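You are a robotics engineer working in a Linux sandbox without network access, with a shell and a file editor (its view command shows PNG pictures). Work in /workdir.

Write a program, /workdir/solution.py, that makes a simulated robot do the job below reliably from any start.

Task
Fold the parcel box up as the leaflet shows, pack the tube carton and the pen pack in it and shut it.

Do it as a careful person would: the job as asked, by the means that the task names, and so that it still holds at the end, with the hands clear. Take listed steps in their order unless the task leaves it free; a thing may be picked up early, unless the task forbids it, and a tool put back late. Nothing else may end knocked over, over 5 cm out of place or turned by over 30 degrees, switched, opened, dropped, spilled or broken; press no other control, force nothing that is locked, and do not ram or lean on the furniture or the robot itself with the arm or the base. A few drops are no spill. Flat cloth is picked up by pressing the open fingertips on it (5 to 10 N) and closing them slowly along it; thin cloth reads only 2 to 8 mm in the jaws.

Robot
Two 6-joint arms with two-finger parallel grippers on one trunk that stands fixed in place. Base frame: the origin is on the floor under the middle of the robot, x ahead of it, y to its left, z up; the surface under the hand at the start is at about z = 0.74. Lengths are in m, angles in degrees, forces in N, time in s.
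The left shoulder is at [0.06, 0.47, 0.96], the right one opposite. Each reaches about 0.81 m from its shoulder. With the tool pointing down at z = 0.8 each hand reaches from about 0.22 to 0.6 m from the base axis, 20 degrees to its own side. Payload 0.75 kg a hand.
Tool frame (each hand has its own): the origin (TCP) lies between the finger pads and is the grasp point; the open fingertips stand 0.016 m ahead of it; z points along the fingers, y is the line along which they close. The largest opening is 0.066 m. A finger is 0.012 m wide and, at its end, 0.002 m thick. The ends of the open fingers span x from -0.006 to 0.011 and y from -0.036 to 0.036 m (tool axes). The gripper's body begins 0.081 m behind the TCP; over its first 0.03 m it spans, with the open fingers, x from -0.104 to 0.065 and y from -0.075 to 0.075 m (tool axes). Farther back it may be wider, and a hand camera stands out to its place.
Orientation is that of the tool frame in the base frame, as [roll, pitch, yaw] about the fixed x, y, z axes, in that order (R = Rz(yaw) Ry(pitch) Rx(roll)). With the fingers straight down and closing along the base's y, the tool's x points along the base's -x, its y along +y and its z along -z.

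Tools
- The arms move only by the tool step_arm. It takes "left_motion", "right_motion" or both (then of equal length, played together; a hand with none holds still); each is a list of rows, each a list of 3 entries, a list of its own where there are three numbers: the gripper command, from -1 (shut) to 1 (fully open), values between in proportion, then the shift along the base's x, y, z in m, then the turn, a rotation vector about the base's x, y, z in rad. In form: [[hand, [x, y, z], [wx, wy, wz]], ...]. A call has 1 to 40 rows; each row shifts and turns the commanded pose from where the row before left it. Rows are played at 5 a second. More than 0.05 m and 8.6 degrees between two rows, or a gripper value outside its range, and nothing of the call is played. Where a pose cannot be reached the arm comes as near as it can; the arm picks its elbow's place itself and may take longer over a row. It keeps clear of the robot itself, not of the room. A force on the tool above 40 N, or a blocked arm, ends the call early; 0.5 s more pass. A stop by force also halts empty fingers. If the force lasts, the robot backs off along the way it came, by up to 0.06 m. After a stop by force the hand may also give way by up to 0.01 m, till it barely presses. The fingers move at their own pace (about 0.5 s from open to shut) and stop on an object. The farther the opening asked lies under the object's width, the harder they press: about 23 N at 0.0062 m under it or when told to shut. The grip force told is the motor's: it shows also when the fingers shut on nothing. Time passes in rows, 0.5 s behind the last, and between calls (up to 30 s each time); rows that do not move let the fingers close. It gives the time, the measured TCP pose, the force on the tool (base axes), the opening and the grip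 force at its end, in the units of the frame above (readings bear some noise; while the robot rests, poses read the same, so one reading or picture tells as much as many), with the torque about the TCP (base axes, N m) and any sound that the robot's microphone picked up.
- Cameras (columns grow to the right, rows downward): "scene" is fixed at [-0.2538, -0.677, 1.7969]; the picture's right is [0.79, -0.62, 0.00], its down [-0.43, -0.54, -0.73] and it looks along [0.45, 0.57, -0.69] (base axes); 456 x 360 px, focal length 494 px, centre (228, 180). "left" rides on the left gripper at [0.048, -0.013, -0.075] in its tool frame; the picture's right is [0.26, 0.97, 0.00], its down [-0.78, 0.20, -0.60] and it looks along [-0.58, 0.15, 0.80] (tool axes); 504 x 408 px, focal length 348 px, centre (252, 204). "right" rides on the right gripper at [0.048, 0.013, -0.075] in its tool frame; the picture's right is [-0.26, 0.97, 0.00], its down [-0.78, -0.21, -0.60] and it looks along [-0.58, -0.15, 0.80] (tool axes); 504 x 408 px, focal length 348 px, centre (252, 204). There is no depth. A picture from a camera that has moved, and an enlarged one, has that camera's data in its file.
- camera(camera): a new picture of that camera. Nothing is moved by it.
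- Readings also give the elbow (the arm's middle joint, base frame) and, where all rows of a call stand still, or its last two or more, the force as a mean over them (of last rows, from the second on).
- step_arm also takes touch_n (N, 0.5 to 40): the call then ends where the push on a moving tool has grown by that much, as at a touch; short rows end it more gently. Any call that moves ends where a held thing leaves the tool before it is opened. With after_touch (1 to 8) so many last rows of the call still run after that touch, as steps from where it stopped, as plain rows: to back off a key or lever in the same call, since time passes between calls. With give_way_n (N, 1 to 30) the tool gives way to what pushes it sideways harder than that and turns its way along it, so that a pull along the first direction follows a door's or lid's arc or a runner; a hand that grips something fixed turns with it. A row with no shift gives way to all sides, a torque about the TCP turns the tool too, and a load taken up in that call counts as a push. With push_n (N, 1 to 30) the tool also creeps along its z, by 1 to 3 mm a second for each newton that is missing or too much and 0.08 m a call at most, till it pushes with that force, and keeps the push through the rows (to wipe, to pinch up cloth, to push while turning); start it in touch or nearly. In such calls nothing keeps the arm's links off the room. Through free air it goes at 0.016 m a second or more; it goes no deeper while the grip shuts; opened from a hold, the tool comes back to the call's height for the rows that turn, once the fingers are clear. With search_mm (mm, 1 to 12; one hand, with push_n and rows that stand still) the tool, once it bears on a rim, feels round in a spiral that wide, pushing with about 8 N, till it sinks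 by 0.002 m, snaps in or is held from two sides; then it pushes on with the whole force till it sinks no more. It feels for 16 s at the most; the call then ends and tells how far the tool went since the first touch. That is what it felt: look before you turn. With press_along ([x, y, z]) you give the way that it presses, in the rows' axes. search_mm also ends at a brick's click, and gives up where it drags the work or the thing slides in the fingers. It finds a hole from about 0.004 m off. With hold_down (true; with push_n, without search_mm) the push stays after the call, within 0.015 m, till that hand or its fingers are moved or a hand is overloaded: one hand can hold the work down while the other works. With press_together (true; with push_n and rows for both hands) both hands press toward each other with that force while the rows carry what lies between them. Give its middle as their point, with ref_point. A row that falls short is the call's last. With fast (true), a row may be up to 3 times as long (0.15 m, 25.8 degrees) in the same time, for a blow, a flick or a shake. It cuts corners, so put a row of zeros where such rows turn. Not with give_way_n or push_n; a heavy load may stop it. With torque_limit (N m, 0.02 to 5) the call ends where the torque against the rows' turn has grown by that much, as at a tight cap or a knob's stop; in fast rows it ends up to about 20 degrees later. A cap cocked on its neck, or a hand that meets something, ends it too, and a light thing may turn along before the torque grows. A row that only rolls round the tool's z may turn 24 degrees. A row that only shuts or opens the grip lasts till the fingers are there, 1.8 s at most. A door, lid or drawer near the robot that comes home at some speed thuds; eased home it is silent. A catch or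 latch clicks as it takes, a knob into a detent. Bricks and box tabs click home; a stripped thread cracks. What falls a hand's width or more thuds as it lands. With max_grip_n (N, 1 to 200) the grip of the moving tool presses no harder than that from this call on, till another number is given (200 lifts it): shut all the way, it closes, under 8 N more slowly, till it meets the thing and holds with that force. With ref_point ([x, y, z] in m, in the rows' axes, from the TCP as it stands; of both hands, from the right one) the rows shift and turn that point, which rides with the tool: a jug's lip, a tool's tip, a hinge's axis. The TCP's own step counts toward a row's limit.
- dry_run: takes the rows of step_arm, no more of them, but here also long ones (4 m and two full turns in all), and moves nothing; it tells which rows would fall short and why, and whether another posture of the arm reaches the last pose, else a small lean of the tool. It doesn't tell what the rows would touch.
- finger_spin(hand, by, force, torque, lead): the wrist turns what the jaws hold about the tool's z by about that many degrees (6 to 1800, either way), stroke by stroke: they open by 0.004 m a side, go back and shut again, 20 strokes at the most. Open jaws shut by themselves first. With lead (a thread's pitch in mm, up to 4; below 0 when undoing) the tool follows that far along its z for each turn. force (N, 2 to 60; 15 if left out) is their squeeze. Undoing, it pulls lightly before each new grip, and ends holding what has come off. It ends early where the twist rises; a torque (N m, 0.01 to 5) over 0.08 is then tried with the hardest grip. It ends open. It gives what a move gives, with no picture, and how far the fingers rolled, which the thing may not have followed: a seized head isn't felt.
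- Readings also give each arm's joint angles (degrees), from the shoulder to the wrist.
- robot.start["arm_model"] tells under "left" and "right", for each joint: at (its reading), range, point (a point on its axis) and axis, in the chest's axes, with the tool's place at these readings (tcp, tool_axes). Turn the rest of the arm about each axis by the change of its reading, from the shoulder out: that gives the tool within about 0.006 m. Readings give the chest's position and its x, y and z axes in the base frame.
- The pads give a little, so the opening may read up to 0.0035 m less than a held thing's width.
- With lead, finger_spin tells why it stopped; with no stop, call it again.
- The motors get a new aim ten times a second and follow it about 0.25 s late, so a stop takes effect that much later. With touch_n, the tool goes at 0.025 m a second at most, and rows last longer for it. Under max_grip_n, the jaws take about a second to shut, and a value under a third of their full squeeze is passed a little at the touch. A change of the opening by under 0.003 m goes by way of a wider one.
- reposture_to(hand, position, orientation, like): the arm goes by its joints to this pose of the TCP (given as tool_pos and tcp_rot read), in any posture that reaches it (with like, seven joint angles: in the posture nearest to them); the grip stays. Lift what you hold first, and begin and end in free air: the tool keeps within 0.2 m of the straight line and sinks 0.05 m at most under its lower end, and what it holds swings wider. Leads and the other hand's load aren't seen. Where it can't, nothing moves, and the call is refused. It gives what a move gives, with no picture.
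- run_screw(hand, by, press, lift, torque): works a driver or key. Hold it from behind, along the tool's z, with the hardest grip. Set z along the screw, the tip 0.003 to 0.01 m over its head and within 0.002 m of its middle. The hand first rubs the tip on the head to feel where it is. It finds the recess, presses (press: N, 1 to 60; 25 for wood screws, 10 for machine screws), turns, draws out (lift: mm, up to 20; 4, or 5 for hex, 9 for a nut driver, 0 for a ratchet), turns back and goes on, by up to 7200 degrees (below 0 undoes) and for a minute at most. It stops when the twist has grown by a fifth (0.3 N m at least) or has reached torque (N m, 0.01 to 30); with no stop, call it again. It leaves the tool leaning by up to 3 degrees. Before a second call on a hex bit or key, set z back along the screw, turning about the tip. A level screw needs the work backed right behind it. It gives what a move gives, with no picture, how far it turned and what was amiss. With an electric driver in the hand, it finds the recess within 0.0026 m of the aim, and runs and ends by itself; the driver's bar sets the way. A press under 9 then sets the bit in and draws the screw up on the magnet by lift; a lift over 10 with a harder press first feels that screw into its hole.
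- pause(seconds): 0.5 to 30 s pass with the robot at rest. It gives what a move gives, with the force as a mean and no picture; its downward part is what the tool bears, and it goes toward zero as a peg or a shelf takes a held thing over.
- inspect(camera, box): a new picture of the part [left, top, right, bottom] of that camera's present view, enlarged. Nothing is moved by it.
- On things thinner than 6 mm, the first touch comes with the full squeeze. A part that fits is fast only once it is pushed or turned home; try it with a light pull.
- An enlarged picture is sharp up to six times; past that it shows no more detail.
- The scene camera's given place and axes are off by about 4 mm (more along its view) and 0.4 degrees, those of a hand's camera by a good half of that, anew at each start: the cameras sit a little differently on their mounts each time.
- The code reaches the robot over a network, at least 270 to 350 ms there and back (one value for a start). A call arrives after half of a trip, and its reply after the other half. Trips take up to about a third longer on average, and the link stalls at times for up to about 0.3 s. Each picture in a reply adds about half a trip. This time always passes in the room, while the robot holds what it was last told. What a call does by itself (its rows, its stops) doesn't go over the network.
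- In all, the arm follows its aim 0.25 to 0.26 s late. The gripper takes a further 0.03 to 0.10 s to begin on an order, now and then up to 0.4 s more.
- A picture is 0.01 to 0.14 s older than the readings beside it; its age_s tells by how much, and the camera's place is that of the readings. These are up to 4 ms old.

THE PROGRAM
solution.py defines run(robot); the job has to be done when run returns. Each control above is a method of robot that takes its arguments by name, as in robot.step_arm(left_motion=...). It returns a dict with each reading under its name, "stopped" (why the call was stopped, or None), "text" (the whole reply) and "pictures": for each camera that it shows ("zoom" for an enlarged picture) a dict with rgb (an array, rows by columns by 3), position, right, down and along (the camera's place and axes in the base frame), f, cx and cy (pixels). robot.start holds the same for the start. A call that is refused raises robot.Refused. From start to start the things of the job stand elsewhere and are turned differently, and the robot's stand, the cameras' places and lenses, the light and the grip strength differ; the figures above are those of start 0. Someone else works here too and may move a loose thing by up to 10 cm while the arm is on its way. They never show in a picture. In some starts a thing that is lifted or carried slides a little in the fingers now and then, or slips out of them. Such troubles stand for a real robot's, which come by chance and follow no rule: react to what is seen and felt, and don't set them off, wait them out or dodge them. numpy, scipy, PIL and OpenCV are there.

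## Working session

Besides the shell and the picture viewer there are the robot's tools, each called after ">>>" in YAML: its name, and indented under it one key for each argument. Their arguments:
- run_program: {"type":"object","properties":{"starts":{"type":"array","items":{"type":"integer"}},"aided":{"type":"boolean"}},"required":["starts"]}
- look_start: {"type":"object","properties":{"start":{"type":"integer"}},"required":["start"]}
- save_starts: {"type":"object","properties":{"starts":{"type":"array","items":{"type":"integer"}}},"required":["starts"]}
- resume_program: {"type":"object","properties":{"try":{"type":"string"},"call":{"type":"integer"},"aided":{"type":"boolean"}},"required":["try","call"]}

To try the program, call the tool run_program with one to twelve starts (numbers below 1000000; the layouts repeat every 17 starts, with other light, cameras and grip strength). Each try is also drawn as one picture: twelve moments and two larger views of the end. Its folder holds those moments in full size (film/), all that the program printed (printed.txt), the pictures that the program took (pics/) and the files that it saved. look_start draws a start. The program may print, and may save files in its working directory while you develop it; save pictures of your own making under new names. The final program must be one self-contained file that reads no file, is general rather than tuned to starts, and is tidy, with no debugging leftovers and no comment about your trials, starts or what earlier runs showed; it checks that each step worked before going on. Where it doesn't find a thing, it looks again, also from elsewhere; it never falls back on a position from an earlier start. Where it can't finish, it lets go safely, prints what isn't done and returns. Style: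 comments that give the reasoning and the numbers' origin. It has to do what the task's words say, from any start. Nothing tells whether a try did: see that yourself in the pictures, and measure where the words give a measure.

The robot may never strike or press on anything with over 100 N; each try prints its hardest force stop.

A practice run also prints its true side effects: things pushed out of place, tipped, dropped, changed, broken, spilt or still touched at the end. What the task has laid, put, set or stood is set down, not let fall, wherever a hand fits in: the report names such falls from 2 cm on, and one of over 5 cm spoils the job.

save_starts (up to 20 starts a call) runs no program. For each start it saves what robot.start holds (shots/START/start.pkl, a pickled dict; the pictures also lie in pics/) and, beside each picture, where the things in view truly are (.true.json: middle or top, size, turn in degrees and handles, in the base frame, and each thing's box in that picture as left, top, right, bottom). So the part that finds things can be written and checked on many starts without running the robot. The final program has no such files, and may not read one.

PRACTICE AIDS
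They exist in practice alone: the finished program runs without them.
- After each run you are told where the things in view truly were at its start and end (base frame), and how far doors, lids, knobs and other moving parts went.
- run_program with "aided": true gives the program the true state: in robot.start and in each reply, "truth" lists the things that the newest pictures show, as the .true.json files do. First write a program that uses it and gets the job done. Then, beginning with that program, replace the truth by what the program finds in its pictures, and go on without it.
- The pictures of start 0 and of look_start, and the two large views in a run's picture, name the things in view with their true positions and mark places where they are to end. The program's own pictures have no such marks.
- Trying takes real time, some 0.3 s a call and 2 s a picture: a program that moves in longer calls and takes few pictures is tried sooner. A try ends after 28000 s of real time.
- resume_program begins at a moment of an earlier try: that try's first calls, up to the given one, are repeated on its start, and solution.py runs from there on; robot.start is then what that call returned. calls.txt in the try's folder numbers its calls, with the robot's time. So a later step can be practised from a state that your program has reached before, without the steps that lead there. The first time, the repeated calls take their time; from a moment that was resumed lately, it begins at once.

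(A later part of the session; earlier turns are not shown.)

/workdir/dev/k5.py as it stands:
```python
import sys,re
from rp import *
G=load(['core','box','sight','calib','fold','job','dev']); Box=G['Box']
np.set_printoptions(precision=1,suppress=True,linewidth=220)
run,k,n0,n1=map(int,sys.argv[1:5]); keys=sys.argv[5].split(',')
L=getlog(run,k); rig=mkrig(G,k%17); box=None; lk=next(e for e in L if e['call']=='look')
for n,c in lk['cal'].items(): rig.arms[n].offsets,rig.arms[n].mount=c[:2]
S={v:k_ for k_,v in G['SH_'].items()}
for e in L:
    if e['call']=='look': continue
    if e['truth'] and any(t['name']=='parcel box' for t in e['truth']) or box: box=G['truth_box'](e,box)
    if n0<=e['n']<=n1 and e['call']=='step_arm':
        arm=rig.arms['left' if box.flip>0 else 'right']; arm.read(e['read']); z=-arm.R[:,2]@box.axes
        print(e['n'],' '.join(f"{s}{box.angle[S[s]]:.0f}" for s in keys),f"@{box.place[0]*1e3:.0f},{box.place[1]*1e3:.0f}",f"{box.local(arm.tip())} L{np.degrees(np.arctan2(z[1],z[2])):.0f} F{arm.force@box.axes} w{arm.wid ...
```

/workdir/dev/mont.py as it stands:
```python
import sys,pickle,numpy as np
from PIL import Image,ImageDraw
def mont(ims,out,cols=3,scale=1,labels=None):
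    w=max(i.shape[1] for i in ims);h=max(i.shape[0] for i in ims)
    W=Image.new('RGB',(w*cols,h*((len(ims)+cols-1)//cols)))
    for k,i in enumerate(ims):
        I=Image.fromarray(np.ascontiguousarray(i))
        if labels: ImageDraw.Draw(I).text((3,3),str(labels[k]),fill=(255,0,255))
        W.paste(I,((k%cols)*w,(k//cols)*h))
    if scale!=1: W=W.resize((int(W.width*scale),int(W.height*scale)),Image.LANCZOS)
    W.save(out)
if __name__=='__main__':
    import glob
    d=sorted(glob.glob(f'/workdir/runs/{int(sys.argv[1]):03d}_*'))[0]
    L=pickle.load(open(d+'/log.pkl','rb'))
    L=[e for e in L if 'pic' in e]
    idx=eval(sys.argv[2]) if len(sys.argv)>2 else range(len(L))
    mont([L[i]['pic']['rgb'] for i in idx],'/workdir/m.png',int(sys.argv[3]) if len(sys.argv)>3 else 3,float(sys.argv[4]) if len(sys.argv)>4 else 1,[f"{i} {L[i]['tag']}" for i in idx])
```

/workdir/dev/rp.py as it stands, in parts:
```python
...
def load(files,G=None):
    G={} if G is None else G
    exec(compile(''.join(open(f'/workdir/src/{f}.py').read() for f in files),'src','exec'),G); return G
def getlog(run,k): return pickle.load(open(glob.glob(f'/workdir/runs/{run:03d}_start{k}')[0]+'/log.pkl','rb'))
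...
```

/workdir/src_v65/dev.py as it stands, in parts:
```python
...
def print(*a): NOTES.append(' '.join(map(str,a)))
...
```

```bash
cd /workdir/dev; sed -n '/hooked/,/let go/p' ../runs/068_start31/notes.txt | cut -c1-200 | head -14; python3 k1.py 68 18,3,29,32 hooked pinched FW,WT,IW,NFE,FFE 2>&1 | cut -c1-150; grep -n "hooked\|TROUBLE\|88/112" ../runs/068_start31/notes.txt | cut -c1-30
```

```text
256 hooked FW=36 WT=103 IW=7 FS=82 FFE=83 FBE=82 NS=84 NFE=82 NBE=83 @0.357,0.028,-270 l [  0.9 107.7  29.4] F[-0.3  4.8  2.9] w47.0 r [  3.3 -13.3   2.7] F[ 0.4  1.1 13.4] w0.1
264 88/112 FW=80 WT=92 IW=15 FS=92 FFE=107 FBE=82 NS=92 NFE=105 NBE=83 @0.357,0.028,-270 l [ 1.9 71.7 42.4] F[-9.2 12.9 24.6] w38.2
STOPPED 268 stopped in row 2 (left hand): the force on the tool passed its limit at 45 N (the readings
268 TROUBLE stopped in row 2 (left hand): the force on the tool passed its limit at 45 N (the readings are from after the stop); the commanded pose is now the measured one FW=82 WT=91 IW=16 FS=92 FFE=
== 276 t=718 locking the front wall: FW=47 WT=56 IW=6 FS=83 FFE=83 FBE=82 NS=84 NFE=82 NBE=82 @0.362,-0.027,90 moved [  3.6 -54.5  -0.2] err [-0.2  4.4 -0.1] sh 0.99 {'FW': 49}
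== 280 t=726 locking the front wall: FW=47 WT=56 IW=6 FS=83 FFE=83 FBE=82 NS=84 NFE=82 NBE=82 @0.362,-0.027,90 moved [  3.6 -55.1  -0.3] err [-0.2  3.8 -0.1] sh 0.96 {'FW': 48}
283 on FW=47 WT=56 IW=6 FS=83 FFE=83 FBE=nan NS=84 NFE=82 NBE=nan @0.362,-0.027,90 l [-0.2 38.5  5.1] F[ 1.2 -1.4 18.9] w0.2 r [  -3.4 -212.9    3.1] F[ 1.2  0.7 15.7] w0.2
== 288 t=747 locking the front wall: FW=45 WT=56 IW=6 FS=82 FFE=82 FBE=82 NS=84 NFE=82 NBE=82 @0.362,0.019,90 moved [ 1.1 -4.4  0.6] err [-0.9  4.6  0.6] sh 0.98 {}
296 hooked FW=58 WT=90 IW=9 FS=82 FFE=86 FBE=82 NS=83 NFE=84 NBE=82 @0.362,0.020,-270 l [ -4.1 103.3  30.8] F[-1.7  3.7  6.2] w50.1 r [ -0.3 -11.6   2.5] F[-3.4 -4.7 18.4] w0.0
304 88/112 FW=85 WT=90 IW=30 FS=92 FFE=94 FBE=82 NS=91 NFE=92 NBE=82 @0.363,0.021,-270 l [-2.1 68.2 32.7] F[-2.2  3.2  9.8] w39.4
310 pinched FW=89 WT=79 IW=88 FS=90 FFE=90 FBE=81 NS=90 NFE=90 NBE=82 @0.361,0.031,89 l [-1.4 74.4  7.7] F[ 1.8 -3.2 -0.6] w18.2
311 rocked FW=90 WT=75 IW=106 FS=89 FFE=90 FBE=81 NS=90 NFE=90 NBE=82 @0.362,0.029,-270 l [-1.4 79.5  7.5] F[-2.3  2.5  1.6] w8.6
SOUND 312  1.0, 0.0], [-0.0003, 0.0, 1.0]] heard: click, click stops so far: 1, the hardes
312 drawn FW=90 WT=80 IW=100 FS=89 FFE=90 FBE=81 NS=90 NFE=90 NBE=82 @0.362,0.029,-270 l [-0.8 79.1  6.2] F[-4.1  5.3 17.3] w8.6
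#### 18
241 FW46 WT100 IW6 NFE83 FFE86 @361,27 [  0.6 102.5  29.9] L54 F[-0.2  5.2  5.4] w48.0 g0 
242 FW46 WT99 IW6 NFE83 FFE84 @361,27 [-1.5 93.8 37.4] L56 F[ 0.2  3.4 -0.6] w39.6 g0 
243 FW49 WT96 IW6 NFE83 FFE83 @361,27 [-1.5 91.3 39.9] L55 F[-0.3  3.9 -2.8] w40.3 g2 
244 FW62 WT85 IW5 NFE85 FFE84 @361,27 [-1.2 85.6 43.5] L55 F[-3.1  6.6  0.6] w40.2 g2 
245 FW77 WT75 IW4 NFE88 FFE89 @361,27 [-1.2 76.7 45.5] L51 F[-1.4  5.   0.5] w40.2 g1 
246 FW87 WT77 IW5 NFE96 FFE101 @361,27 [-1.3 69.9 43.4] L37 F[1.4 0.7 1.3] w39.9 g1 
247 FW86 WT95 IW10 NFE92 FFE97 @361,27 [-0.9 72.2 35.6] L22 F[-0.4  2.7  6.4] w40.0 g2 
248 FW87 WT95 IW14 NFE92 FFE97 @361,27 [-0.3 70.1 35.3] L16 F[-2.7  5.9 11.7] w39.9 g0 
249 FW87 WT94 IW20 NFE89 FFE96 @361,27 [ 0.9 68.1 34.7] L8 F[-3.7  5.3 15.5] w39.3 g0 
250 FW87 WT93 IW30 NFE89 FFE93 @361,27 [ 0.5 68.9 30. ] L7 F[0.2 2.4 7.9] w39.7 g0 
251 FW88 WT93 IW42 NFE89 FFE92 @360,30 [ 0.2 65.8 21.9] L3 F[-1.4  1.7  6. ] w35.6 g0 
252 FW88 WT96 IW50 NFE90 FFE90 @359,31 [-0.4 67.2 11.1] L1 F[-0.8  1.3  1.8] w32.7 g6 
253 FW89 WT97 IW61 NFE90 FFE90 @359,28 [-0.7 70.6  8.7] L1 F[-1.3 -0.3 12.8] w24.4 g6 
254 FW88 WT86 IW77 NFE90 FFE90 @359,27 [-0.7 72.3  8.4] L2 F[0.4 0.  9.3] w20.8 g15 
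255 FW90 WT72 IW108 NFE90 FFE90 @360,29 [-1.3 79.1  9.1] L2 F[ 2.4 -2.3 -1.4] w8.4 g17 
#### 3
240 FW45 WT100 IW6 NFE83 FFE85 @355,30 [  0.5 101.1  29.3] L55 F[-2.   4.2  4.3] w48.0 g1 
241 FW44 WT100 IW7 NFE83 FFE82 @355,30 [-1.  92.6 36.5] L56 F[-0.5  4.3 -0.9] w40.1 g0 
242 FW48 WT96 IW7 NFE83 FFE82 @355,30 [-1.1 90.8 38.2] L55 F[-1.3  6.2 -1.5] w40.9 g3 
243 FW70 WT77 IW4 NFE86 FFE86 @355,30 [-0.3 81.2 43.2] L56 F[-0.9  4.7 -3.4] w40.4 g2 
244 FW80 WT73 IW4 NFE89 FFE92 @355,30 [ 0.  75.1 43.1] L51 F[-0.3  3.8 -0.8] w40.3 g2 
245 FW88 WT75 IW5 NFE99 FFE103 @355,30 [-0.1 69.7 42. ] L37 F[1.  1.8 0.7] w40.1 g0 
246 FW88 WT95 IW7 NFE95 FFE98 @355,30 [-0.1 71.1 34.4] L22 F[-0.4  1.8  5.5] w39.9 g1 
247 FW88 WT97 IW9 NFE94 FFE98 @355,30 [ 0.6 69.  33.9] L16 F[-2.2  3.7  7.2] w39.7 g0 
248 FW88 WT95 IW17 NFE91 FFE97 @355,30 [ 1.9 66.5 32.7] L8 F[-2.8  3.3 11.7] w39.7 g0 
249 FW89 WT96 IW21 NFE91 FFE95 @355,30 [ 1.3 67.1 30.1] L7 F[-1.1  2.7  6.9] w39.8 g0 
250 FW89 WT98 IW32 NFE90 FFE92 @355,32 [ 1.1 65.5 23.5] L4 F[-0.5  0.9  5.3] w35.8 g1 
251 FW89 WT97 IW44 NFE90 FFE90 @355,35 [ 0.4 65.3 13.9] L1 F[-0.4  0.8  2.5] w35.0 g2 
252 FW88 WT97 IW57 NFE90 FFE90 @354,31 [ 1.5 70.2 11.3] L1 F[-1.4 -0.2  0.9] w26.8 g1 
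253 FW89 WT98 IW60 NFE90 FFE90 @354,30 [ 1.5 71.1  9.6] L1 F[-1.2  1.4  5.5] w24.1 g3 
254 FW89 WT90 IW71 NFE90 FFE90 @354,30 [ 1.7 71.5  9.4] L2 F[-0.1 -0.1  8.8] w21.0 g19 
255 FW90 WT73 IW107 NFE90 FFE90 @355,28 [ 0.4 78.9 11.1] L2 F[ 1.  -1.6 -1.7] w8.3 g30 
#### 29
262 FW42 WT101 IW6 NFE82 FFE85 @355,38 [  3.1 100.4  28.9] L54 F[-0.8  5.4  5.9] w47.9 g0 
263 FW44 WT98 IW6 NFE82 FFE83 @355,38 [ 2.5 91.4 36.3] L55 F[-1.4  3.7 -1.7] w39.8 g2 
264 FW51 WT92 IW6 NFE82 FFE82 @355,38 [ 2.3 88.8 38.9] L55 F[-0.8  4.5 -4. ] w40.5 g3 
265 FW66 WT78 IW4 NFE85 FFE84 @355,38 [ 2.5 82.5 43.2] L55 F[ 0.1  4.5 -2.2] w40.4 g2 
266 FW79 WT70 IW3 NFE89 FFE92 @355,38 [ 2.2 74.6 44.5] L51 F[-0.9  5.7 -0.8] w40.4 g2 
267 FW87 WT73 IW4 NFE98 FFE102 @355,38 [ 2.6 69.2 42.7] L37 F[0.2 2.2 1.9] w39.5 g1 
268 FW87 WT96 IW7 NFE94 FFE98 @355,38 [ 2.6 70.1 33.9] L21 F[0.1 0.6 5.4] w40.0 g0 
269 FW87 WT96 IW10 NFE94 FFE98 @355,38 [ 3.  68.7 33.6] L16 F[-2.   5.2  9.5] w39.5 g0 
270 FW87 WT95 IW15 NFE94 FFE97 @355,38 [ 3.9 66.6 33.8] L8 F[-4.5  5.4 15.9] w39.4 g0 
271 FW88 WT94 IW23 NFE93 FFE95 @356,38 [ 2.8 67.2 30.3] L7 F[-0.7  1.8  9.3] w39.3 g0 
272 FW88 WT95 IW36 NFE90 FFE92 @355,39 [ 3.1 66.1 22.9] L3 F[-0.7  1.9  5.5] w35.8 g0 
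273 FW88 WT98 IW48 NFE90 FFE90 @355,42 [ 2.6 66.7 13.6] L1 F[-2.1  3.5  6.7] w30.3 g3 
274 FW88 WT97 IW56 NFE90 FFE90 @354,40 [ 3.3 68.9 10.5] L1 F[-0.8  0.5  2. ] w26.5 g2 
275 FW89 WT97 IW61 NFE90 FFE90 @354,40 [ 2.7 69.3  5.9] L1 F[-1.6  2.8  8.2] w24.8 g5 
276 FW88 WT88 IW75 NFE90 FFE90 @355,38 [ 2.8 70.7  5.8] L2 F[ 0.6 -0.6  8.2] w21.2 g17 
277 FW90 WT73 IW107 NFE90 FFE90 @356,37 [ 3.  77.7  8. ] L2 F[ 1.1 -2.5 -2.9] w8.4 g30 
#### 32
273 FW46 WT102 IW7 NFE84 FFE89 @351,-31 [ 3.4 98.9 30.1] L54 F[-1.3  5.3  6.7] w47.3 g1 
274 FW45 WT100 IW6 NFE83 FFE84 @351,-31 [ 1.3 89.8 38.3] L55 F[ 1.1  2.5 -2.3] w40.4 g1 
275 FW47 WT98 IW6 NFE83 FFE83 @351,-31 [ 1.  88.2 39.4] L55 F[-0.4  4.5 -1.8] w40.6 g1 
276 FW60 WT88 IW6 NFE85 FFE84 @351,-31 [ 1.6 82.9 42.5] L55 F[-2.6  6.4 -1.9] w40.9 g3 
277 FW76 WT78 IW4 NFE88 FFE90 @351,-31 [ 1.5 73.9 44.2] L50 F[-1.1  5.4 -0.6] w40.9 g2 
278 FW86 WT79 IW5 NFE96 FFE102 @351,-31 [ 1.4 68.3 42.9] L37 F[0.1 2.  1.1] w40.2 g0 
279 FW86 WT95 IW9 NFE93 FFE98 @351,-31 [ 1.5 69.9 35.8] L21 F[-0.5  1.2  6.8] w40.4 g1 
280 FW86 WT95 IW13 NFE92 FFE98 @351,-31 [ 2.6 67.6 35.7] L17 F[-1.7  5.5 11.9] w39.9 g0 
281 FW86 WT94 IW18 NFE89 FFE97 @351,-31 [ 3.7 64.7 35.9] L8 F[-3.6  6.4 17.8] w39.7 g0 
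282 FW86 WT91 IW31 NFE89 FFE94 @351,-31 [ 3.2 66.4 30.6] L7 F[0.5 2.3 8.4] w40.3 g0 
283 FW88 WT97 IW37 NFE90 FFE90 @350,-34 [ 2.3 64.  21.6] L3 F[-1.9  2.2  5.5] w36.2 g0 
284 FW88 WT98 IW49 NFE90 FFE90 @350,-35 [ 0.5 66.2 13.1] L1 F[-1.   2.6  5.4] w32.0 g2 
285 FW89 WT98 IW60 NFE90 FFE90 @349,-32 [ 2.1 69.3  9.7] L2 F[ 0.8 -0.7 10.1] w24.4 g5 
286 FW89 WT90 IW71 NFE90 FFE90 @349,-32 [ 2.2 69.8  9.4] L2 F[-0.3  0.   8.6] w21.9 g16 
287 FW90 WT78 IW103 NFE90 FFE90 @348,-33 [ 1.4 77.4 10.2] L2 F[ 0.9 -2.3 -2.4] w8.5 g25 
49:256 hooked FW=36 WT=103 IW=
50:264 88/112 FW=80 WT=92 IW=1
52:268 TROUBLE stopped in row 
57:296 hooked FW=58 WT=90 IW=9
58:304 88/112 FW=85 WT=90 IW=3
```

```bash
cd /workdir/dev; python3 k5.py 68 31 246 270 FW,WT,IW,NFE,FFE,NS | cut -c1-150; grep -B3 -A3 "hook up" ../runs/068_start31/notes.txt | cut -c1-260;  grep -h -E "hook up|hooked|88/112" ../runs/068_start*/notes.txt | sed -E 's/ (FS|FBE|NS|NBE)=[-0-9a-z]+//g' | cut -c1-130
```

```text
246 FW0 WT46 IW1 NFE82 FFE83 NS84 @358,28 [ -1.3 172.2  51.3] L38 F[ 0.4 -0.1  1.3] w31.7 g0 
247 FW0 WT46 IW1 NFE82 FFE83 NS84 @358,28 [ -2.  169.8  53. ] L38 F[-1.6  0.9  0.8] w31.7 g0 
248 FW0 WT46 IW1 NFE82 FFE83 NS84 @358,28 [  1.3 170.8  52.6] L38 F[-2.3  1.4  1.1] w31.7 g0 
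249 FW0 WT46 IW1 NFE82 FFE83 NS84 @358,28 [  1.2 169.9  52.9] L38 F[-0.1  0.2  0.8] w31.7 g0 
250 FW0 WT46 IW1 NFE82 FFE83 NS84 @358,28 [  0.8 146.7  20.1] L38 F[-1.4  1.8  0.4] w31.7 g0 
251 FW-0 WT44 IW4 NFE82 FFE83 NS84 @358,28 [  1.  144.5  21. ] L38 F[-3.7  3.5  9. ] w2.5 g21 
252 FW40 WT51 IW1 NFE82 FFE83 NS84 @357,28 [  0.1 117.1  58. ] L-1 F[-4.3  5.3 -3.4] w2.1 g21 
253 FW17 WT47 IW1 NFE82 FFE83 NS84 @357,28 [ -2.1 147.   83.1] L13 F[ 0.5 -0.5 -2.1] w32.0 g0 
254 FW17 WT47 IW1 NFE82 FFE83 NS84 @357,28 [  1.6 190.1  73.6] L14 F[ 2.3 -2.4 -1.8] w32.0 g0 
255 FW17 WT47 IW1 NFE82 FFE83 NS84 @357,28 [  1.4 169.5  22.8] L55 F[-2.1  1.   1.9] w46.9 g0 
256 FW36 WT103 IW7 NFE82 FFE83 NS84 @357,28 [  0.9 107.7  29.4] L54 F[-0.3  4.8  2.9] w47.0 g0 
257 FW36 WT102 IW8 NFE82 FFE83 NS84 @357,28 [-0.9 97.7 37.9] L56 F[ 0.1  2.8 -1.8] w40.5 g0 
258 FW40 WT98 IW7 NFE82 FFE83 NS84 @357,28 [-0.8 95.8 40.3] L55 F[-0.9  5.  -3.5] w40.9 g2 
259 FW50 WT93 IW6 NFE82 FFE83 NS84 @357,28 [ 0.2 90.  42.7] L55 F[-1.8  6.1 -1.6] w41.5 g2 
260 FW62 WT89 IW6 NFE85 FFE86 NS83 @357,28 [ 0.8 82.9 43.9] L51 F[-1.8  6.2 -0.8] w41.5 g3 
261 FW73 WT88 IW6 NFE97 FFE99 NS84 @357,28 [ 0.9 75.7 44.5] L37 F[-0.1  1.6  2. ] w40.7 g2 
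262 FW76 WT95 IW10 NFE101 FFE103 NS90 @357,28 [ 0.9 74.3 40. ] L22 F[-2.3  5.3 12.3] w40.4 g1 
263 FW79 WT93 IW14 NFE104 FFE106 NS92 @357,28 [ 1.  72.7 40. ] L17 F[-4.7  6.7 14.4] w40.0 g0 
264 FW80 WT92 IW15 NFE105 FFE107 NS92 @357,28 [ 1.9 71.7 42.4] L8 F[-9.2 12.9 24.6] w38.2 g0 
265 FW82 WT92 IW14 NFE105 FFE107 NS92 @358,26 [ 3.1 71.8 42.1] L8 F[-4.5  8.  22.2] w39.4 g0 
266 FW82 WT92 IW14 NFE105 FFE107 NS92 @360,23 [ 1.9 70.8 43.2] L5 F[-7.4  9.3 26.5] w37.6 g4 
267 FW82 WT90 IW18 NFE105 FFE107 NS92 @361,22 [ 2.  70.4 43.1] L4 F[-10.1  12.3  34.1] w37.7 g12 
268 FW82 WT91 IW16 NFE100 FFE105 NS91 @365,19 [ 1.9 71.5 43.9] L4 F[-0.6  2.   4.5] w37.8 g2 
269 FW83 WT91 IW12 NFE94 FFE102 NS90 @364,11 [ 2.6 79.1 45.4] L5 F[ 1.5 -1.2  4.8] w49.8 g0 
270 FW47 WT56 IW6 NFE82 FFE83 NS84 @362,-27 [  3.7 122.3  99.9] L4 F[ 0.1 -0.2 -2. ] w49.8 g0 
230 roll 75 WT=54 IW=13 FS=82 FFE=83 FBE=82 NS=84 NFE=82 NBE=83 @0.358,0.028,90 l [-33.1 124.   62.1] F[-0.1  4.8 -2.5] w66.1 r [  2.7 117.    2.1] F[-2.9 -5.8 19.5] w0.0
234 roll 110 WT=92 IW=11 FS=82 FFE=83 FBE=82 NS=84 NFE=82 NBE=83 @0.359,0.028,90 l [ -1.7 122.7  37.1] F[-1.3  4.6  4. ] w0.0 r [  1.8 117.2   2.1] F[-2.6 -4.4 18.5] w0.0
== 240 t=641 locking the front wall: WT=46 FS=82 FFE=83 FBE=82 NS=84 NFE=82 NBE=83 @0.359,0.028,90 moved [-1.8 -1.  -0.3] err [-0.8  3.9  0.2] sh 0.98 {'WT': 47}
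252 hook up FW=40 WT=51 FS=82 FFE=83 FBE=82 NS=84 NFE=82 NBE=83 @0.357,0.028,-270 l [  0.1 117.1  58. ] F[-4.3  5.3 -3.4] w2.1
256 hooked FW=36 WT=103 IW=7 FS=82 FFE=83 FBE=82 NS=84 NFE=82 NBE=83 @0.357,0.028,-270 l [  0.9 107.7  29.4] F[-0.3  4.8  2.9] w47.0 r [  3.3 -13.3   2.7] F[ 0.4  1.1 13.4] w0.1
264 88/112 FW=80 WT=92 IW=15 FS=92 FFE=107 FBE=82 NS=92 NFE=105 NBE=83 @0.357,0.028,-270 l [ 1.9 71.7 42.4] F[-9.2 12.9 24.6] w38.2
STOPPED 268 stopped in row 2 (left hand): the force on the tool passed its limit at 45 N (the readings
234 hook up FW=47 WT=46 FFE=83 NFE=83 @0.361,0.027,89 l [ -0.  111.9  56.9] F[-3.3  5.7 -1.5] w1.7
241 hooked FW=46 WT=100 IW=6 FFE=86 NFE=83 @0.361,0.027,89 l [  0.5 102.4  29.9] F[-0.2  5.2  5.4] w48.0 r [  1.5 -16.2   4.5] F[-
249 88/112 FW=87 WT=94 IW=20 FFE=96 NFE=89 @0.361,0.027,89 l [ 0.9 68.1 34.7] F[-3.7  5.3 15.5] w39.3
260 hook up FW=46 WT=46 FFE=82 NFE=82 @0.361,0.035,-269 l [ -1.  111.8  56.1] F[-3.6  3.9 -3.7] w1.7
267 hooked FW=46 WT=100 IW=6 FFE=86 NFE=82 @0.361,0.035,-269 l [ -0.4 100.3  30.9] F[-1.8  4.9  4.4] w47.8 r [ -2.4 -16.3   4.3] F
275 88/112 FW=89 WT=95 IW=16 FFE=97 NFE=91 @0.361,0.035,-269 l [ 0.7 66.4 35. ] F[-3.5  3.6 13.4] w39.5
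237 hook up FW=47 WT=45 FFE=83 NFE=83 @0.357,0.037,-270 l [  3.3 111.3  57.1] F[-2.6  2.8 -4.7] w1.7
244 hooked FW=41 WT=104 IW=6 FFE=86 NFE=83 @0.357,0.037,-270 l [  4.1 102.1  29.3] F[-0.5  3.9  4.9] w48.0 r [  2.7 -15.6   2.9] F
252 88/112 FW=87 WT=94 IW=21 FFE=95 NFE=90 @0.357,0.037,-270 l [ 4.7 66.8 33.1] F[-2.3  3.8 12.7] w39.5
269 hook up FW=46 WT=46 FFE=82 NFE=82 @0.354,0.030,90 l [  8.1 109.8  57.4] F[-3.4  3.8 -3.6] w1.7
276 hooked FW=43 WT=100 IW=7 FFE=85 NFE=82 @0.354,0.031,90 l [10.1 99.2 30.4] F[-1.7  5.3  4.5] w47.9 r [  6.5 -18.3   3.7] F[-2.6
284 88/112 FW=85 WT=93 IW=16 FFE=99 NFE=89 @0.354,0.030,90 l [10.7 64.3 37.6] F[-4.4  6.1 18.5] w39.9
255 hook up FW=47 WT=45 FFE=83 NFE=82 @0.353,0.042,-269 l [ 10.2 106.2  57.8] F[-2.9  4.1 -3.4] w1.7
262 hooked FW=45 WT=102 IW=6 FFE=87 NFE=85 @0.353,0.042,-269 l [11.9 97.1 28.7] F[-0.6  5.4  4.9] w47.9 r [  8.3 -19.7   1.8] F[-2
270 88/112 FW=88 WT=95 IW=20 FFE=95 NFE=90 @0.353,0.042,-269 l [11.3 61.8 32.1] F[-1.2  3.4 11.9] w40.0
255 hook up FW=48 WT=44 FFE=82 NFE=82 @0.355,0.038,-269 l [  0.5 106.7  55.5] F[-3.   4.1 -4.4] w2.1
262 hooked FW=42 WT=101 IW=6 FFE=85 NFE=82 @0.355,0.038,-269 l [ 3.  97.6 28.9] F[-0.8  5.4  5.9] w47.9 r [  2.3 -19.7   3.4] F[-1
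270 88/112 FW=87 WT=95 IW=15 FFE=97 NFE=94 @0.355,0.038,-269 l [ 3.8 63.8 33.8] F[-4.5  5.4 15.9] w39.4
236 hook up FW=46 WT=46 FFE=82 NFE=83 @0.355,0.030,89 l [ -1.9 112.8  56.8] F[-3.   4.  -3.1] w1.8
240 hooked FW=45 WT=100 IW=6 FFE=85 NFE=83 @0.355,0.030,89 l [ -1.  101.6  29.3] F[-2.   4.2  4.3] w48.0 r [ -1.1 -14.3   3.7] F[-
248 88/112 FW=88 WT=95 IW=17 FFE=97 NFE=91 @0.355,0.030,89 l [ 0.4 67.  32.7] F[-2.8  3.3 11.7] w39.7
240 hook up FW=44 WT=47 FFE=82 NFE=82 @0.348,0.038,-269 l [  5.8 111.4  58.6] F[-3.   3.8 -3.5] w1.8
245 hooked FW=37 WT=104 IW=7 FFE=83 NFE=82 @0.349,0.038,-269 l [  4.9 102.9  28.5] F[-0.7  4.5  2.9] w47.9 r [  4.8 -15.9   4. ] F
253 88/112 FW=85 WT=93 IW=18 FFE=98 NFE=89 @0.349,0.038,-269 l [ 7.2 66.2 36.4] F[-3.7  5.1 16.7] w39.3
252 hook up FW=40 WT=51 FFE=83 NFE=82 @0.357,0.028,-270 l [  0.1 117.1  58. ] F[-4.3  5.3 -3.4] w2.1
256 hooked FW=36 WT=103 IW=7 FFE=83 NFE=82 @0.357,0.028,-270 l [  0.9 107.7  29.4] F[-0.3  4.8  2.9] w47.0 r [  3.3 -13.3   2.7] F
264 88/112 FW=80 WT=92 IW=15 FFE=107 NFE=105 @0.357,0.028,-270 l [ 1.9 71.7 42.4] F[-9.2 12.9 24.6] w38.2
296 hooked FW=58 WT=90 IW=9 FFE=86 NFE=84 @0.362,0.020,-270 l [ -4.1 103.3  30.8] F[-1.7  3.7  6.2] w50.1 r [ -0.3 -11.6   2.5] F[
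304 88/112 FW=85 WT=90 IW=30 FFE=94 NFE=92 @0.363,0.021,-270 l [-2.1 68.2 32.7] F[-2.2  3.2  9.8] w39.4
266 hook up FW=44 WT=46 FFE=82 NFE=83 @0.351,-0.031,-92 r [  3.  113.2  55.7] F[-3.8  3.7 -4. ] w2.1
273 hooked FW=46 WT=102 IW=7 FFE=89 NFE=84 @0.351,-0.031,-92 r [  7.2 100.2  30.1] F[-1.3  5.3  6.7] w47.3 l [  4.7 -15.4   3.3] F
281 88/112 FW=86 WT=94 IW=18 FFE=97 NFE=89 @0.351,-0.031,-92 r [ 7.5 66.1 35.9] F[-3.6  6.4 17.8] w39.7
224 hook up FW=42 WT=50 FFE=82 NFE=83 @0.359,-0.025,-92 r [  2.  113.2  55.9] F[-4.5  6.4 -1.9] w1.8
228 hooked FW=42 WT=102 IW=7 FFE=84 NFE=83 @0.359,-0.025,-92 r [  2.9 102.4  29.2] F[-1.2  4.6  5.2] w47.1 l [  1.3 -17.9   2.5] F
236 88/112 FW=88 WT=95 IW=16 FFE=96 NFE=90 @0.359,-0.025,-92 r [ 3.4 66.5 33.9] F[-2.3  5.1 13. ] w39.6
```

```bash
cd /workdir/dev; grep -n -B4 -A8 STOPPED ../runs/068_start3/notes.txt | cut -c1-260 | head -30; grep -h " on " ../runs/068_start*/notes.txt | sed -E 's/ [A-Za-z]+=[-0-9a-z]+//g' | cut -c1-150 | head -50; python3 - <<'E'
from rp import *
L=getlog(68,3)
for e in L:
    if e['call']=='step_arm' and 'limit' in e['text']: print(e['n'],e['text']); n=e['n']
for e in L:
    if e['call']=='step_arm' and n-2<=e['n']<=n+1:
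        r=e['read']; print(e['n'],[ (r[a+'_tool_pos'],r[a+'_ft_force'],np.round(e['cmd'][a][0],4),e['cmd'][a][3]) for a in('left','right')])
E
```

```text
6-52 glance pen pack 0.85 [0.  1.4] true [0.391, -0.391, 0.749] -1.0 err [ 2.1 -0.1]
7-== 56 t=124 finding the things:  @0.365,0.232,84 moved [-0.3 -0.1  0. ] err [-3.1  0.4  0.4] sh 1.00 {}
8-edge 0.165
9-59 on  @0.365,0.232,84 l [-6.4 37.   2.3] F[ 1.5  0.5 12.5] w0.0 r [  -1.1 -214.4    3.5] F[ 0.2 -0.9 14.9] w0.0
10:STOPPED 60 stopped in row 22 (left hand): the force on the tool passed its limit at 40 N (the reading
11-60 TROUBLE stopped in row 22 (left hand): the force on the tool passed its limit at 40 N (the readings are from after the stop); the commanded pose is now the measured one  @0.404,0.104,85 l [-5.3 25.5  2.3] F[ 2.2 -2.7  1.5] w0.1 r [   6.4 -234.4    4.3] F
12-== 68 t=158 raising the near side:  @0.403,0.104,85 moved [  40.1 -127.5    1.5] err [-1.   0.9  0.9] sh 0.99 {}
13-71 on  @0.403,0.104,85 l [-0.9 35.7  2.2] F[-0.4 -1.4 10.7] w0.0 r [   4.  -212.8    3.2] F[ 0.5  0.7 11.5] w0.0
14-== 76 t=181 raising the near side:  @0.408,0.065,87 moved [ 1.   5.5 -2.1] err [-2.   0.5  0.9] sh 0.99 {}
15-84 prised NFE=54 @0.408,0.065,87 l [-115.    89.5   51.8] F[-2.2  4.2  2.9] w45.5 r [-58.6 -25.9   3.8] F[-0.6 -8.2 23.3] w0.0
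16-87 gripped NFE=89 @0.408,0.065,87 l [-111.9   77.6   42.5] F[-1.7  0.9  1.2] w1.8
17-88 pulled NS=51 NFE=91 @0.408,0.064,87 l [-71.9  77.7  41.4] F[-10.7   3.9   8.4] w1.9 r [-58.1 -25.1   3.7] F[ 1.   0.4 21.5] w0.0
18-99 75 NS=78 NFE=50 @0.409,0.065,87 l [-72.8  56.9  40.8] F[-5.   1.4 -0.5] w60.1
--
44-== 227 t=645 locking the front wall: WT=52 FS=83 FFE=82 FBE=82 NS=86 NFE=83 NBE=82 @0.355,0.029,89 moved [-2.2 -3.3 -0.4] err [-1.5  0.5  0.4] sh 1.00 {'WT': 52}
45-236 hook up FW=46 WT=46 FS=83 FFE=82 FBE=82 NS=86 NFE=83 NBE=82 @0.355,0.030,89 l [ -1.9 112.8  56.8] F[-3.   4.  -3.1] w1.8
46-240 hooked FW=45 WT=100 IW=6 FS=83 FFE=85 FBE=82 NS=86 NFE=83 NBE=82 @0.355,0.030,89 l [ -1.  101.6  29.3] F[-2.   4.2  4.3] w48.0 r [ -1.1 -14.3   3.7] F[-1.5 -3.  19.7] w0.1
47-248 88/112 FW=88 WT=95 IW=17 FS=92 FFE=97 FBE=82 NS=90 NFE=91 NBE=82 @0.355,0.030,89 l [ 0.4 67.  32.7] F[-2.8  3.3 11.7] w39.7
48:STOPPED 252 stopped in row 2 (left hand): the held thing left the tool; the commanded pose is now the 
49-255 pinched FW=90 WT=73 IW=107 FS=88 FFE=90 FBE=81 NS=89 NFE=90 NBE=82 @0.355,0.028,88 l [-1.1 79.4 11.1] F[ 1.  -1.6 -1.7] w8.3
50-256 drawn FW=90 WT=74 IW=106 FS=88 FFE=90 FBE=81 NS=89 NFE=90 NBE=82 @0.355,0.030,89 l [-0.4 78.7  9.9] F[-4.2  6.6 20.7] w8.2
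51-257 drawn FW=90 WT=76 IW=104 FS=89 FFE=90 FBE=81 NS=89 NFE=90 NBE=82 @0.355,0.030,89 l [-0.1 78.5  9.6] F[-7.   9.5 26.7] w8.3
52-258 drawn FW=90 WT=78 IW=103 FS=89 FFE=90 FBE=81 NS=89 NFE=90 NBE=82 @0.355,0.030,89 l [ 0.  78.4  9.4] F[-7.4  9.2 28.4] w8.3
53-SOUND 259 0.0001], [-0.0005, 0.0001, 1.0]] heard: click, click stops so far: 1, the hardes
54-259 drawn FW=90 WT=80 IW=101 FS=89 FFE=90 FBE=81 NS=89 NFE=90 NBE=82 @0.355,0.030,89 l [ 0.  78.4  9.2] F[-7.3 10.1 30.1] w8.3
55-260 let go FW=90 WT=80 IW=99 FS=89 FFE=90 FBE=81 NS=89 NFE=90 NBE=82 @0.355,0.030,89 l [-0.9 75.5 64.9] F[ 0.7 -0.4 -2.6] w30.4
56-== 264 t=729 locking the front wall: FW=90 WT=80 IW=99 FS=89 FFE=90 FBE=81 NS=89 NFE=90 NBE=82 @0.355,0.030,89 moved [-0.5  0.4 -0. ] err [-2.  -0.1  0.4] sh 0.99 {'FW': 90}
73 on  @0.424,0.027,82 l [ 1.5 35.3  3.7] F[-1.8  0.7 12.7] w0.0 r [   3.1 -214.     3.4] F[ 0.5 -1.  10.4] w0.0
117 on @0.415,0.059,87 l [-1.4 36.3  3.5] F[ 2.5 -2.5 15. ] w0.0 r [   1.5 -213.     3.4] F[-0.4  0.2 12.1] w0.1
156 on @0.364,0.063,-270 l [ 1.1 33.   3.6] F[-1.7  2.6 11.8] w0.0 r [   2.9 -213.6    3.5] F[0.8 0.7 8.2] w0.0
74 on  @0.446,0.064,81 l [-0.9 32.6  3.2] F[-0.3  0.5 10.1] w0.0 r [  -1.5 -217.1    3.1] F[-1.8 -2.6 17.6] w0.0
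83 on  @0.422,0.062,86 l [-0.4 32.1  3. ] F[ 0.7 -0.1 11.9] w0.0 r [  -4.3 -216.2    3.1] F[-0.2 -1.2 15.6] w0.0
92 on  @0.416,0.062,87 l [-1.2 33.1  3.1] F[ 2.1 -0.2 14.8] w0.3 r [  -2.8 -216.4    3.3] F[-0.4 -2.4 13.4] w0.0
138 on @0.415,0.066,88 l [-0.6 33.9  3.1] F[ 0.1  0.9 14.7] w0.1 r [  -2.7 -216.3    3.2] F[-3.2 -2.8 11.3] w0.0
180 on @0.367,0.068,-268 l [-1.3 33.5  3.2] F[-0.1 -0.1 15. ] w0.0 r [  -4.1 -215.     3.1] F[-2.  -1.5 11.5] w0.1
58 on  @0.369,0.096,57 l [ 2.3 37.4  3.6] F[ 1.2  0.2 13.4] w0.0 r [   2.2 -213.2    3.1] F[ 0.8 -2.8 11.6] w0.1
67 on  @0.398,0.069,75 l [ 2.4 36.9  3.7] F[ 0.   0.6 11.7] w0.0 r [   3.1 -213.4    2.6] F[ 1.6  2.4 10.7] w0.2
75 on  @0.403,0.063,84 l [ 2.7 33.3  3.6] F[ 0.6 -0.9 12.6] w0.0 r [   0.8 -214.7    2.5] F[-1.  -0.5 10.4] w0.0
115 on @0.406,0.062,87 l [ 1.5 34.9  3.7] F[-2.1  1.2 12.6] w0.1 r [   0.8 -215.     2.4] F[-0.4 -0.6 10.9] w0.0
158 on @0.362,0.064,-270 l [ 1.9 32.9  4. ] F[-0.3  0.2 13.9] w0.0 r [   2.4 -215.2    2.6] F[-1.3 -1.3 10. ] w0.0
86 on  @0.431,0.041,68 l [ 5.1 33.7  3.1] F[-5.8  2.8 18.4] w0.0 r [   3.2 -215.7    3.3] F[ 1.2  0.8 11.2] w0.0
94 on  @0.420,0.063,80 l [ 6.5 33.3  2.9] F[ 0.8 -1.8 14.9] w0.0 r [   5.9 -216.4    3.1] F[ 0.7 -0.4 15.3] w0.0
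102 on  @0.414,0.065,84 l [ 4.3 32.3  3.2] F[-1.   0.4 15.4] w0.0 r [   5.1 -217.     3.1] F[-0.8 -0.1 11.3] w0.1
141 on @0.409,0.064,87 l [ 5.9 31.9  3.3] F[-0.8  0.6 11.6] w0.0 r [   2.8 -218.3    3. ] F[-0.5 -1.3 11.7] w0.0
149 on @0.367,0.063,88 l [ 5.3 31.7  3.4] F[-0.3 -0.7 11.6] w0.1 r [   4.7 -216.6    3.3] F[-1.7 -2.5 12.4] w0.1
186 on @0.354,0.064,-269 l [ 4.1 34.1  3.4] F[-1.3  0.8 14.2] w0.2 r [   5.1 -216.8    3.4] F[ 1.1 -0.5 12. ] w0.0
75 on  @0.325,0.047,-248 l [ 7.6 25.5  3.3] F[ 1.4  0.4 17.1] w0.0 r [   3.3 -221.9    2.7] F[-2.5 -1.1 10.7] w0.0
84 on  @0.369,0.056,-259 l [ 7.5 30.3  3.3] F[ 1.5 -0.1 16.3] w0.0 r [   6.4 -219.3    2.8] F[-3.5 -2.5 11.9] w0.0
92 on  @0.385,0.058,-264 l [10.2 27.1  3.2] F[-1.4  1.4 12.9] w0.1 r [   3.9 -219.5    2.6] F[-1.8 -1.4 11.8] w0.2
133 on @0.390,0.062,-267 l [10.  31.1  3.3] F[-2.   1.6 13.9] w0.0 r [   7.2 -219.     2.4] F[-0.9 -0.7 10.6] w0.0
179 on @0.354,0.070,-266 l [10.  28.   3.3] F[ 0.5  1.4 14.6] w0.1 r [   5.1 -218.8    2.6] F[0.3 1.5 9.1] w0.1
59 on  @0.454,0.127,80 l [-3.6 36.4  1.7] F[ 2.1 -0.3 11.4] w0.0 r [   0. -211.    3.] F[-0.5 -1.  10.7] w0.0
68 on  @0.454,0.067,86 l [-2.4 38.7  1.5] F[ 2.1 -2.  11.6] w0.1 r [  -0.1 -212.     3.7] F[ 0.4  1.3 11.1] w0.0
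78 on  @0.403,0.109,58 l [ 2.4 33.2  1.5] F[-0.5 -0.5 13.2] w0.0 r [   3.4 -215.9    3. ] F[-0.5  0.8 12. ] w0.0
86 on  @0.404,0.072,77 l [ 1.  30.4  1.4] F[ 2.1 -0.6 12.2] w0.0 r [   3.3 -218.     2.6] F[-0.1 -0.2  9.8] w0.1
95 on  @0.406,0.068,84 l [-0.5 33.5  1.3] F[-1.3  0.4  9.3] w0.1 r [   0.  -216.5    2.5] F[-3.6 -6.2 14.9] w0.1
137 on @0.408,0.066,87 l [ 0.3 31.5  1.2] F[-3.6  4.8 11.4] w0.2 r [   1.3 -219.5    2.4] F[ 1.2  0.9 11. ] w0.1
178 on @0.363,0.066,-270 l [ 1.1 34.4  0.9] F[ 0.7 -0.8  8. ] w0.0 r [   1.5 -216.6    2.4] F[-1.  -1.1 12.1] w0.1
59 on  @0.365,0.232,84 l [-6.4 37.   2.3] F[ 1.5  0.5 12.5] w0.0 r [  -1.1 -214.4    3.5] F[ 0.2 -0.9 14.9] w0.0
STOPPED 60 stopped in row 22 (left hand): the force on the tool passed its limit at 40 N (the reading
60 TROUBLE stopped in row 22 (left hand): the force on the tool passed its limit at 40 N (the readings are from after the stop); the commanded pose is
71 on  @0.403,0.104,85 l [-0.9 35.7  2.2] F[-0.4 -1.4 10.7] w0.0 r [   4.  -212.8    3.2] F[ 0.5  0.7 11.5] w0.0
113 on @0.409,0.066,87 l [-0.7 35.3  1.9] F[ 1.  -1.2 14.2] w0.1 r [   1.8 -214.7    2.7] F[ 0.3 -0.5 10.1] w0.2
157 on @0.364,0.063,-270 l [-1.3 35.2  2. ] F[-0.4  1.1 10.5] w0.0 r [   2.1 -213.6    3. ] F[-2.  -0.9 11.1] w0.0
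75 on  @0.415,0.093,80 l [ 4.3 34.2  2.7] F[ 1.1 -0.1 12.8] w0.1 r [   6.2 -212.8    3.4] F[ 0.7  0.  11.1] w0.0
114 on @0.406,0.067,86 l [ 5.4 34.3  2.4] F[ 0.4 -1.1 11.1] w0.2 r [   3.7 -215.9    3.3] F[-3.9 -4.2 13.6] w0.0
121 on @0.367,0.062,88 l [ 5.7 35.1  2.5] F[-0.4 -0.9 14.3] w0.0 r [   3.7 -215.2    3.3] F[-1.3 -0.3 13.3] w0.0
163 on @0.355,0.063,-270 l [ 4.9 32.   2.5] F[-0.4  0.3 10.5] w0.2 r [   4.5 -215.2    3.2] F[-0.6 -0.7  9.3] w0.0
78 on  @0.446,0.071,83 l [-1.  37.2  3.5] F[-0.2  0.6 15.4] w0.0 r [   0.5 -211.7    2.9] F[-3.  -2.4 11.1] w0.0
86 on  @0.415,0.059,87 l [-0.8 36.4  4. ] F[-1.2  2.2 14.1] w0.1 r [   1.5 -211.2    3. ] F[ 0.4 -0.5 10. ] w0.1
128 on @0.412,0.060,88 l [ 2.5 39.   3.9] F[ 1.  -0.9  9.7] w0.2 r [  -0.8 -210.4    3.3] F[-0.3 -1.1 14.4] w0.0
171 on @0.364,0.063,-268 l [ 0.9 37.   4.3] F[-0.1  1.3 11.4] w0.3 r [  -0.6 -210.3    3.2] F[0.6 0.8 9.7] w0.0
STOPPED 268 stopped in row 2 (left hand): the force on the tool passed its limit at 45 N (the readings
268 TROUBLE stopped in row 2 (left hand): the force on the tool passed its limit at 45 N (the readings are from after the stop); the commanded pose is
283 on @0.362,-0.027,90 l [-0.2 38.5  5.1] F[ 1.2 -1.4 18.9] w0.2 r [  -3.4 -212.9    3.1] F[ 1.2  0.7 15.7] w0.2
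80 on  @0.410,-0.077,-60 r [ 2.5 36.7  3.6] F[-4.6  1.  14.9] w0.0 l [   3.1 -213.4    3. ] F[-0.2 -4.1 11.3] w0.0
89 on  @0.404,-0.067,-77 r [ 3.9 35.6  3.8] F[-0.1  0.2 14.1] w0.0 l [   6.8 -212.7    3.1] F[1.3 3.  6.8] w0.0Traceback (most recent call last):
  File "<stdin>", line 6, in <module>
NameError: name 'n' is not defined. Did you mean: 'np'?
```

```bash
cd /workdir/dev; python3 - <<'E'
from rp import *
L=getlog(68,3)
for e in L:
    if e['call']=='step_arm' and 59<=e['n']<=61:
        r=e['read']; print(e['n'],[ (r[a+'_tool_pos'],r[a+'_ft_force'],np.round(e['cmd'][a][0],4),e['cmd'][a][3]) for a in('left','right')]); 
        if e['n']==60: print(r['text'][:1500])
E
sed -n '58,62p' ../runs/068_start3/calls.txt | cut -c1-400; ls ../runs/068_start3/film; cat ../shots/3/pics/000_scene.true.json | python3 -c "
import json,sys
for t in json.load(sys.stdin): print(t) if 'parcel box ' not in t['name'] else 0" | cut -c1-200
```

```text
59 [([0.3644, 0.2657, 0.7583], [1.5, 0.3, 12.5], array([0.3611, 0.2671, 0.7505]), array([ 0.,  0., -8.])), ([0.3418, 0.0132, 0.7623], [0.1, -0.9, 14.9], array([0.3411, 0.0107, 0.744 ]), array([ 0.,  0., -8.]))]
60 [([0.4016, 0.1252, 0.7584], [2.0, -2.9, 1.5], array([0.4099, 0.0846, 0.7911]), array([0., 0., 0.])), ([0.3884, -0.135, 0.7628], [-2.2, -2.3, 0.9], array([ 0.4076, -0.1543,  0.7915]), array([0., 0., 0.]))]
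time: 140.2
left_tool_pos: [0.4016, 0.1252, 0.7584]
left_tcp_rot: [179.3, 1.7, 178.8]
left_ft_force: [2.0, -2.9, 1.5]
left_ft_torque: [0.04, 0.03, 0.02]
left_grip_width: 0.0001
left_gripper_force: 0.9
left_joint angles: [46.0, 42.2, 0.0, 85.6, -2.1, 51.5, 46.0]
left_elbow: [0.2337, 0.2899, 1.1436]
right_tool_pos: [0.3884, -0.135, 0.7628]
right_tcp_rot: [178.8, -4.1, 172.8]
right_ft_force: [-2.2, -2.3, 0.9]
right_ft_torque: [0.01, -0.03, 0.02]
right_grip_width: 0.0
right_gripper_force: 24.9
right_joint angles: [43.9, 40.6, 0.0, 88.0, 5.0, 53.2, 48.0]
right_elbow: [0.2317, -0.3037, 1.1503]
left joints allow a turn about the tool's z of: [220.0, -130.0]
right joints allow a turn about the tool's z of: [120.0, -220.0]
chest position: [0.0, -0.0001, 0.9598]
chest axes: [[1.0, -0.0001, 0.0], [0.0001, 1.0, 0.0], [0.0, 0.0, 1.0]]
stops so far: 1, the hardest at 40 N
stopped in row 22 (left hand): the force on the tool passed its limit at 40 N (the readings are from after the stop); the commanded pose is now the measured one
61 [([0.4013, 0.126, 0.7586], [1.0, -1.0, -1.0], array([0.4036, 0.1234, 0.7648]), array([0., 0., 0.])), ([0.3882, -0.1332, 0.7634], [-2.5, -1.7, 0.7], array([ 0.3884, -0.135 ,  0.7628]), array([0., 0., 0.]))]
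58 132.7 s step_arm
59 135.0 s step_arm
60 140.2 s step_arm
61 141.9 s step_arm
62 144.2 s step_arm
00_0s.png
01_38s.png
02_100s.png
03_148s.png
04_214s.png
05_307s.png
06_491s.png
07_688s.png
08_859s.png
09_1009s.png
10_1243s.png
11_1341s.pngTraceback (most recent call last):
  File "<string>", line 3, in <module>
    for t in json.load(sys.stdin): print(t) if 'parcel box ' not in t['name'] else 0
                                                                    ~^^^^^^^^
TypeError: string indices must be integers, not 'str'
```

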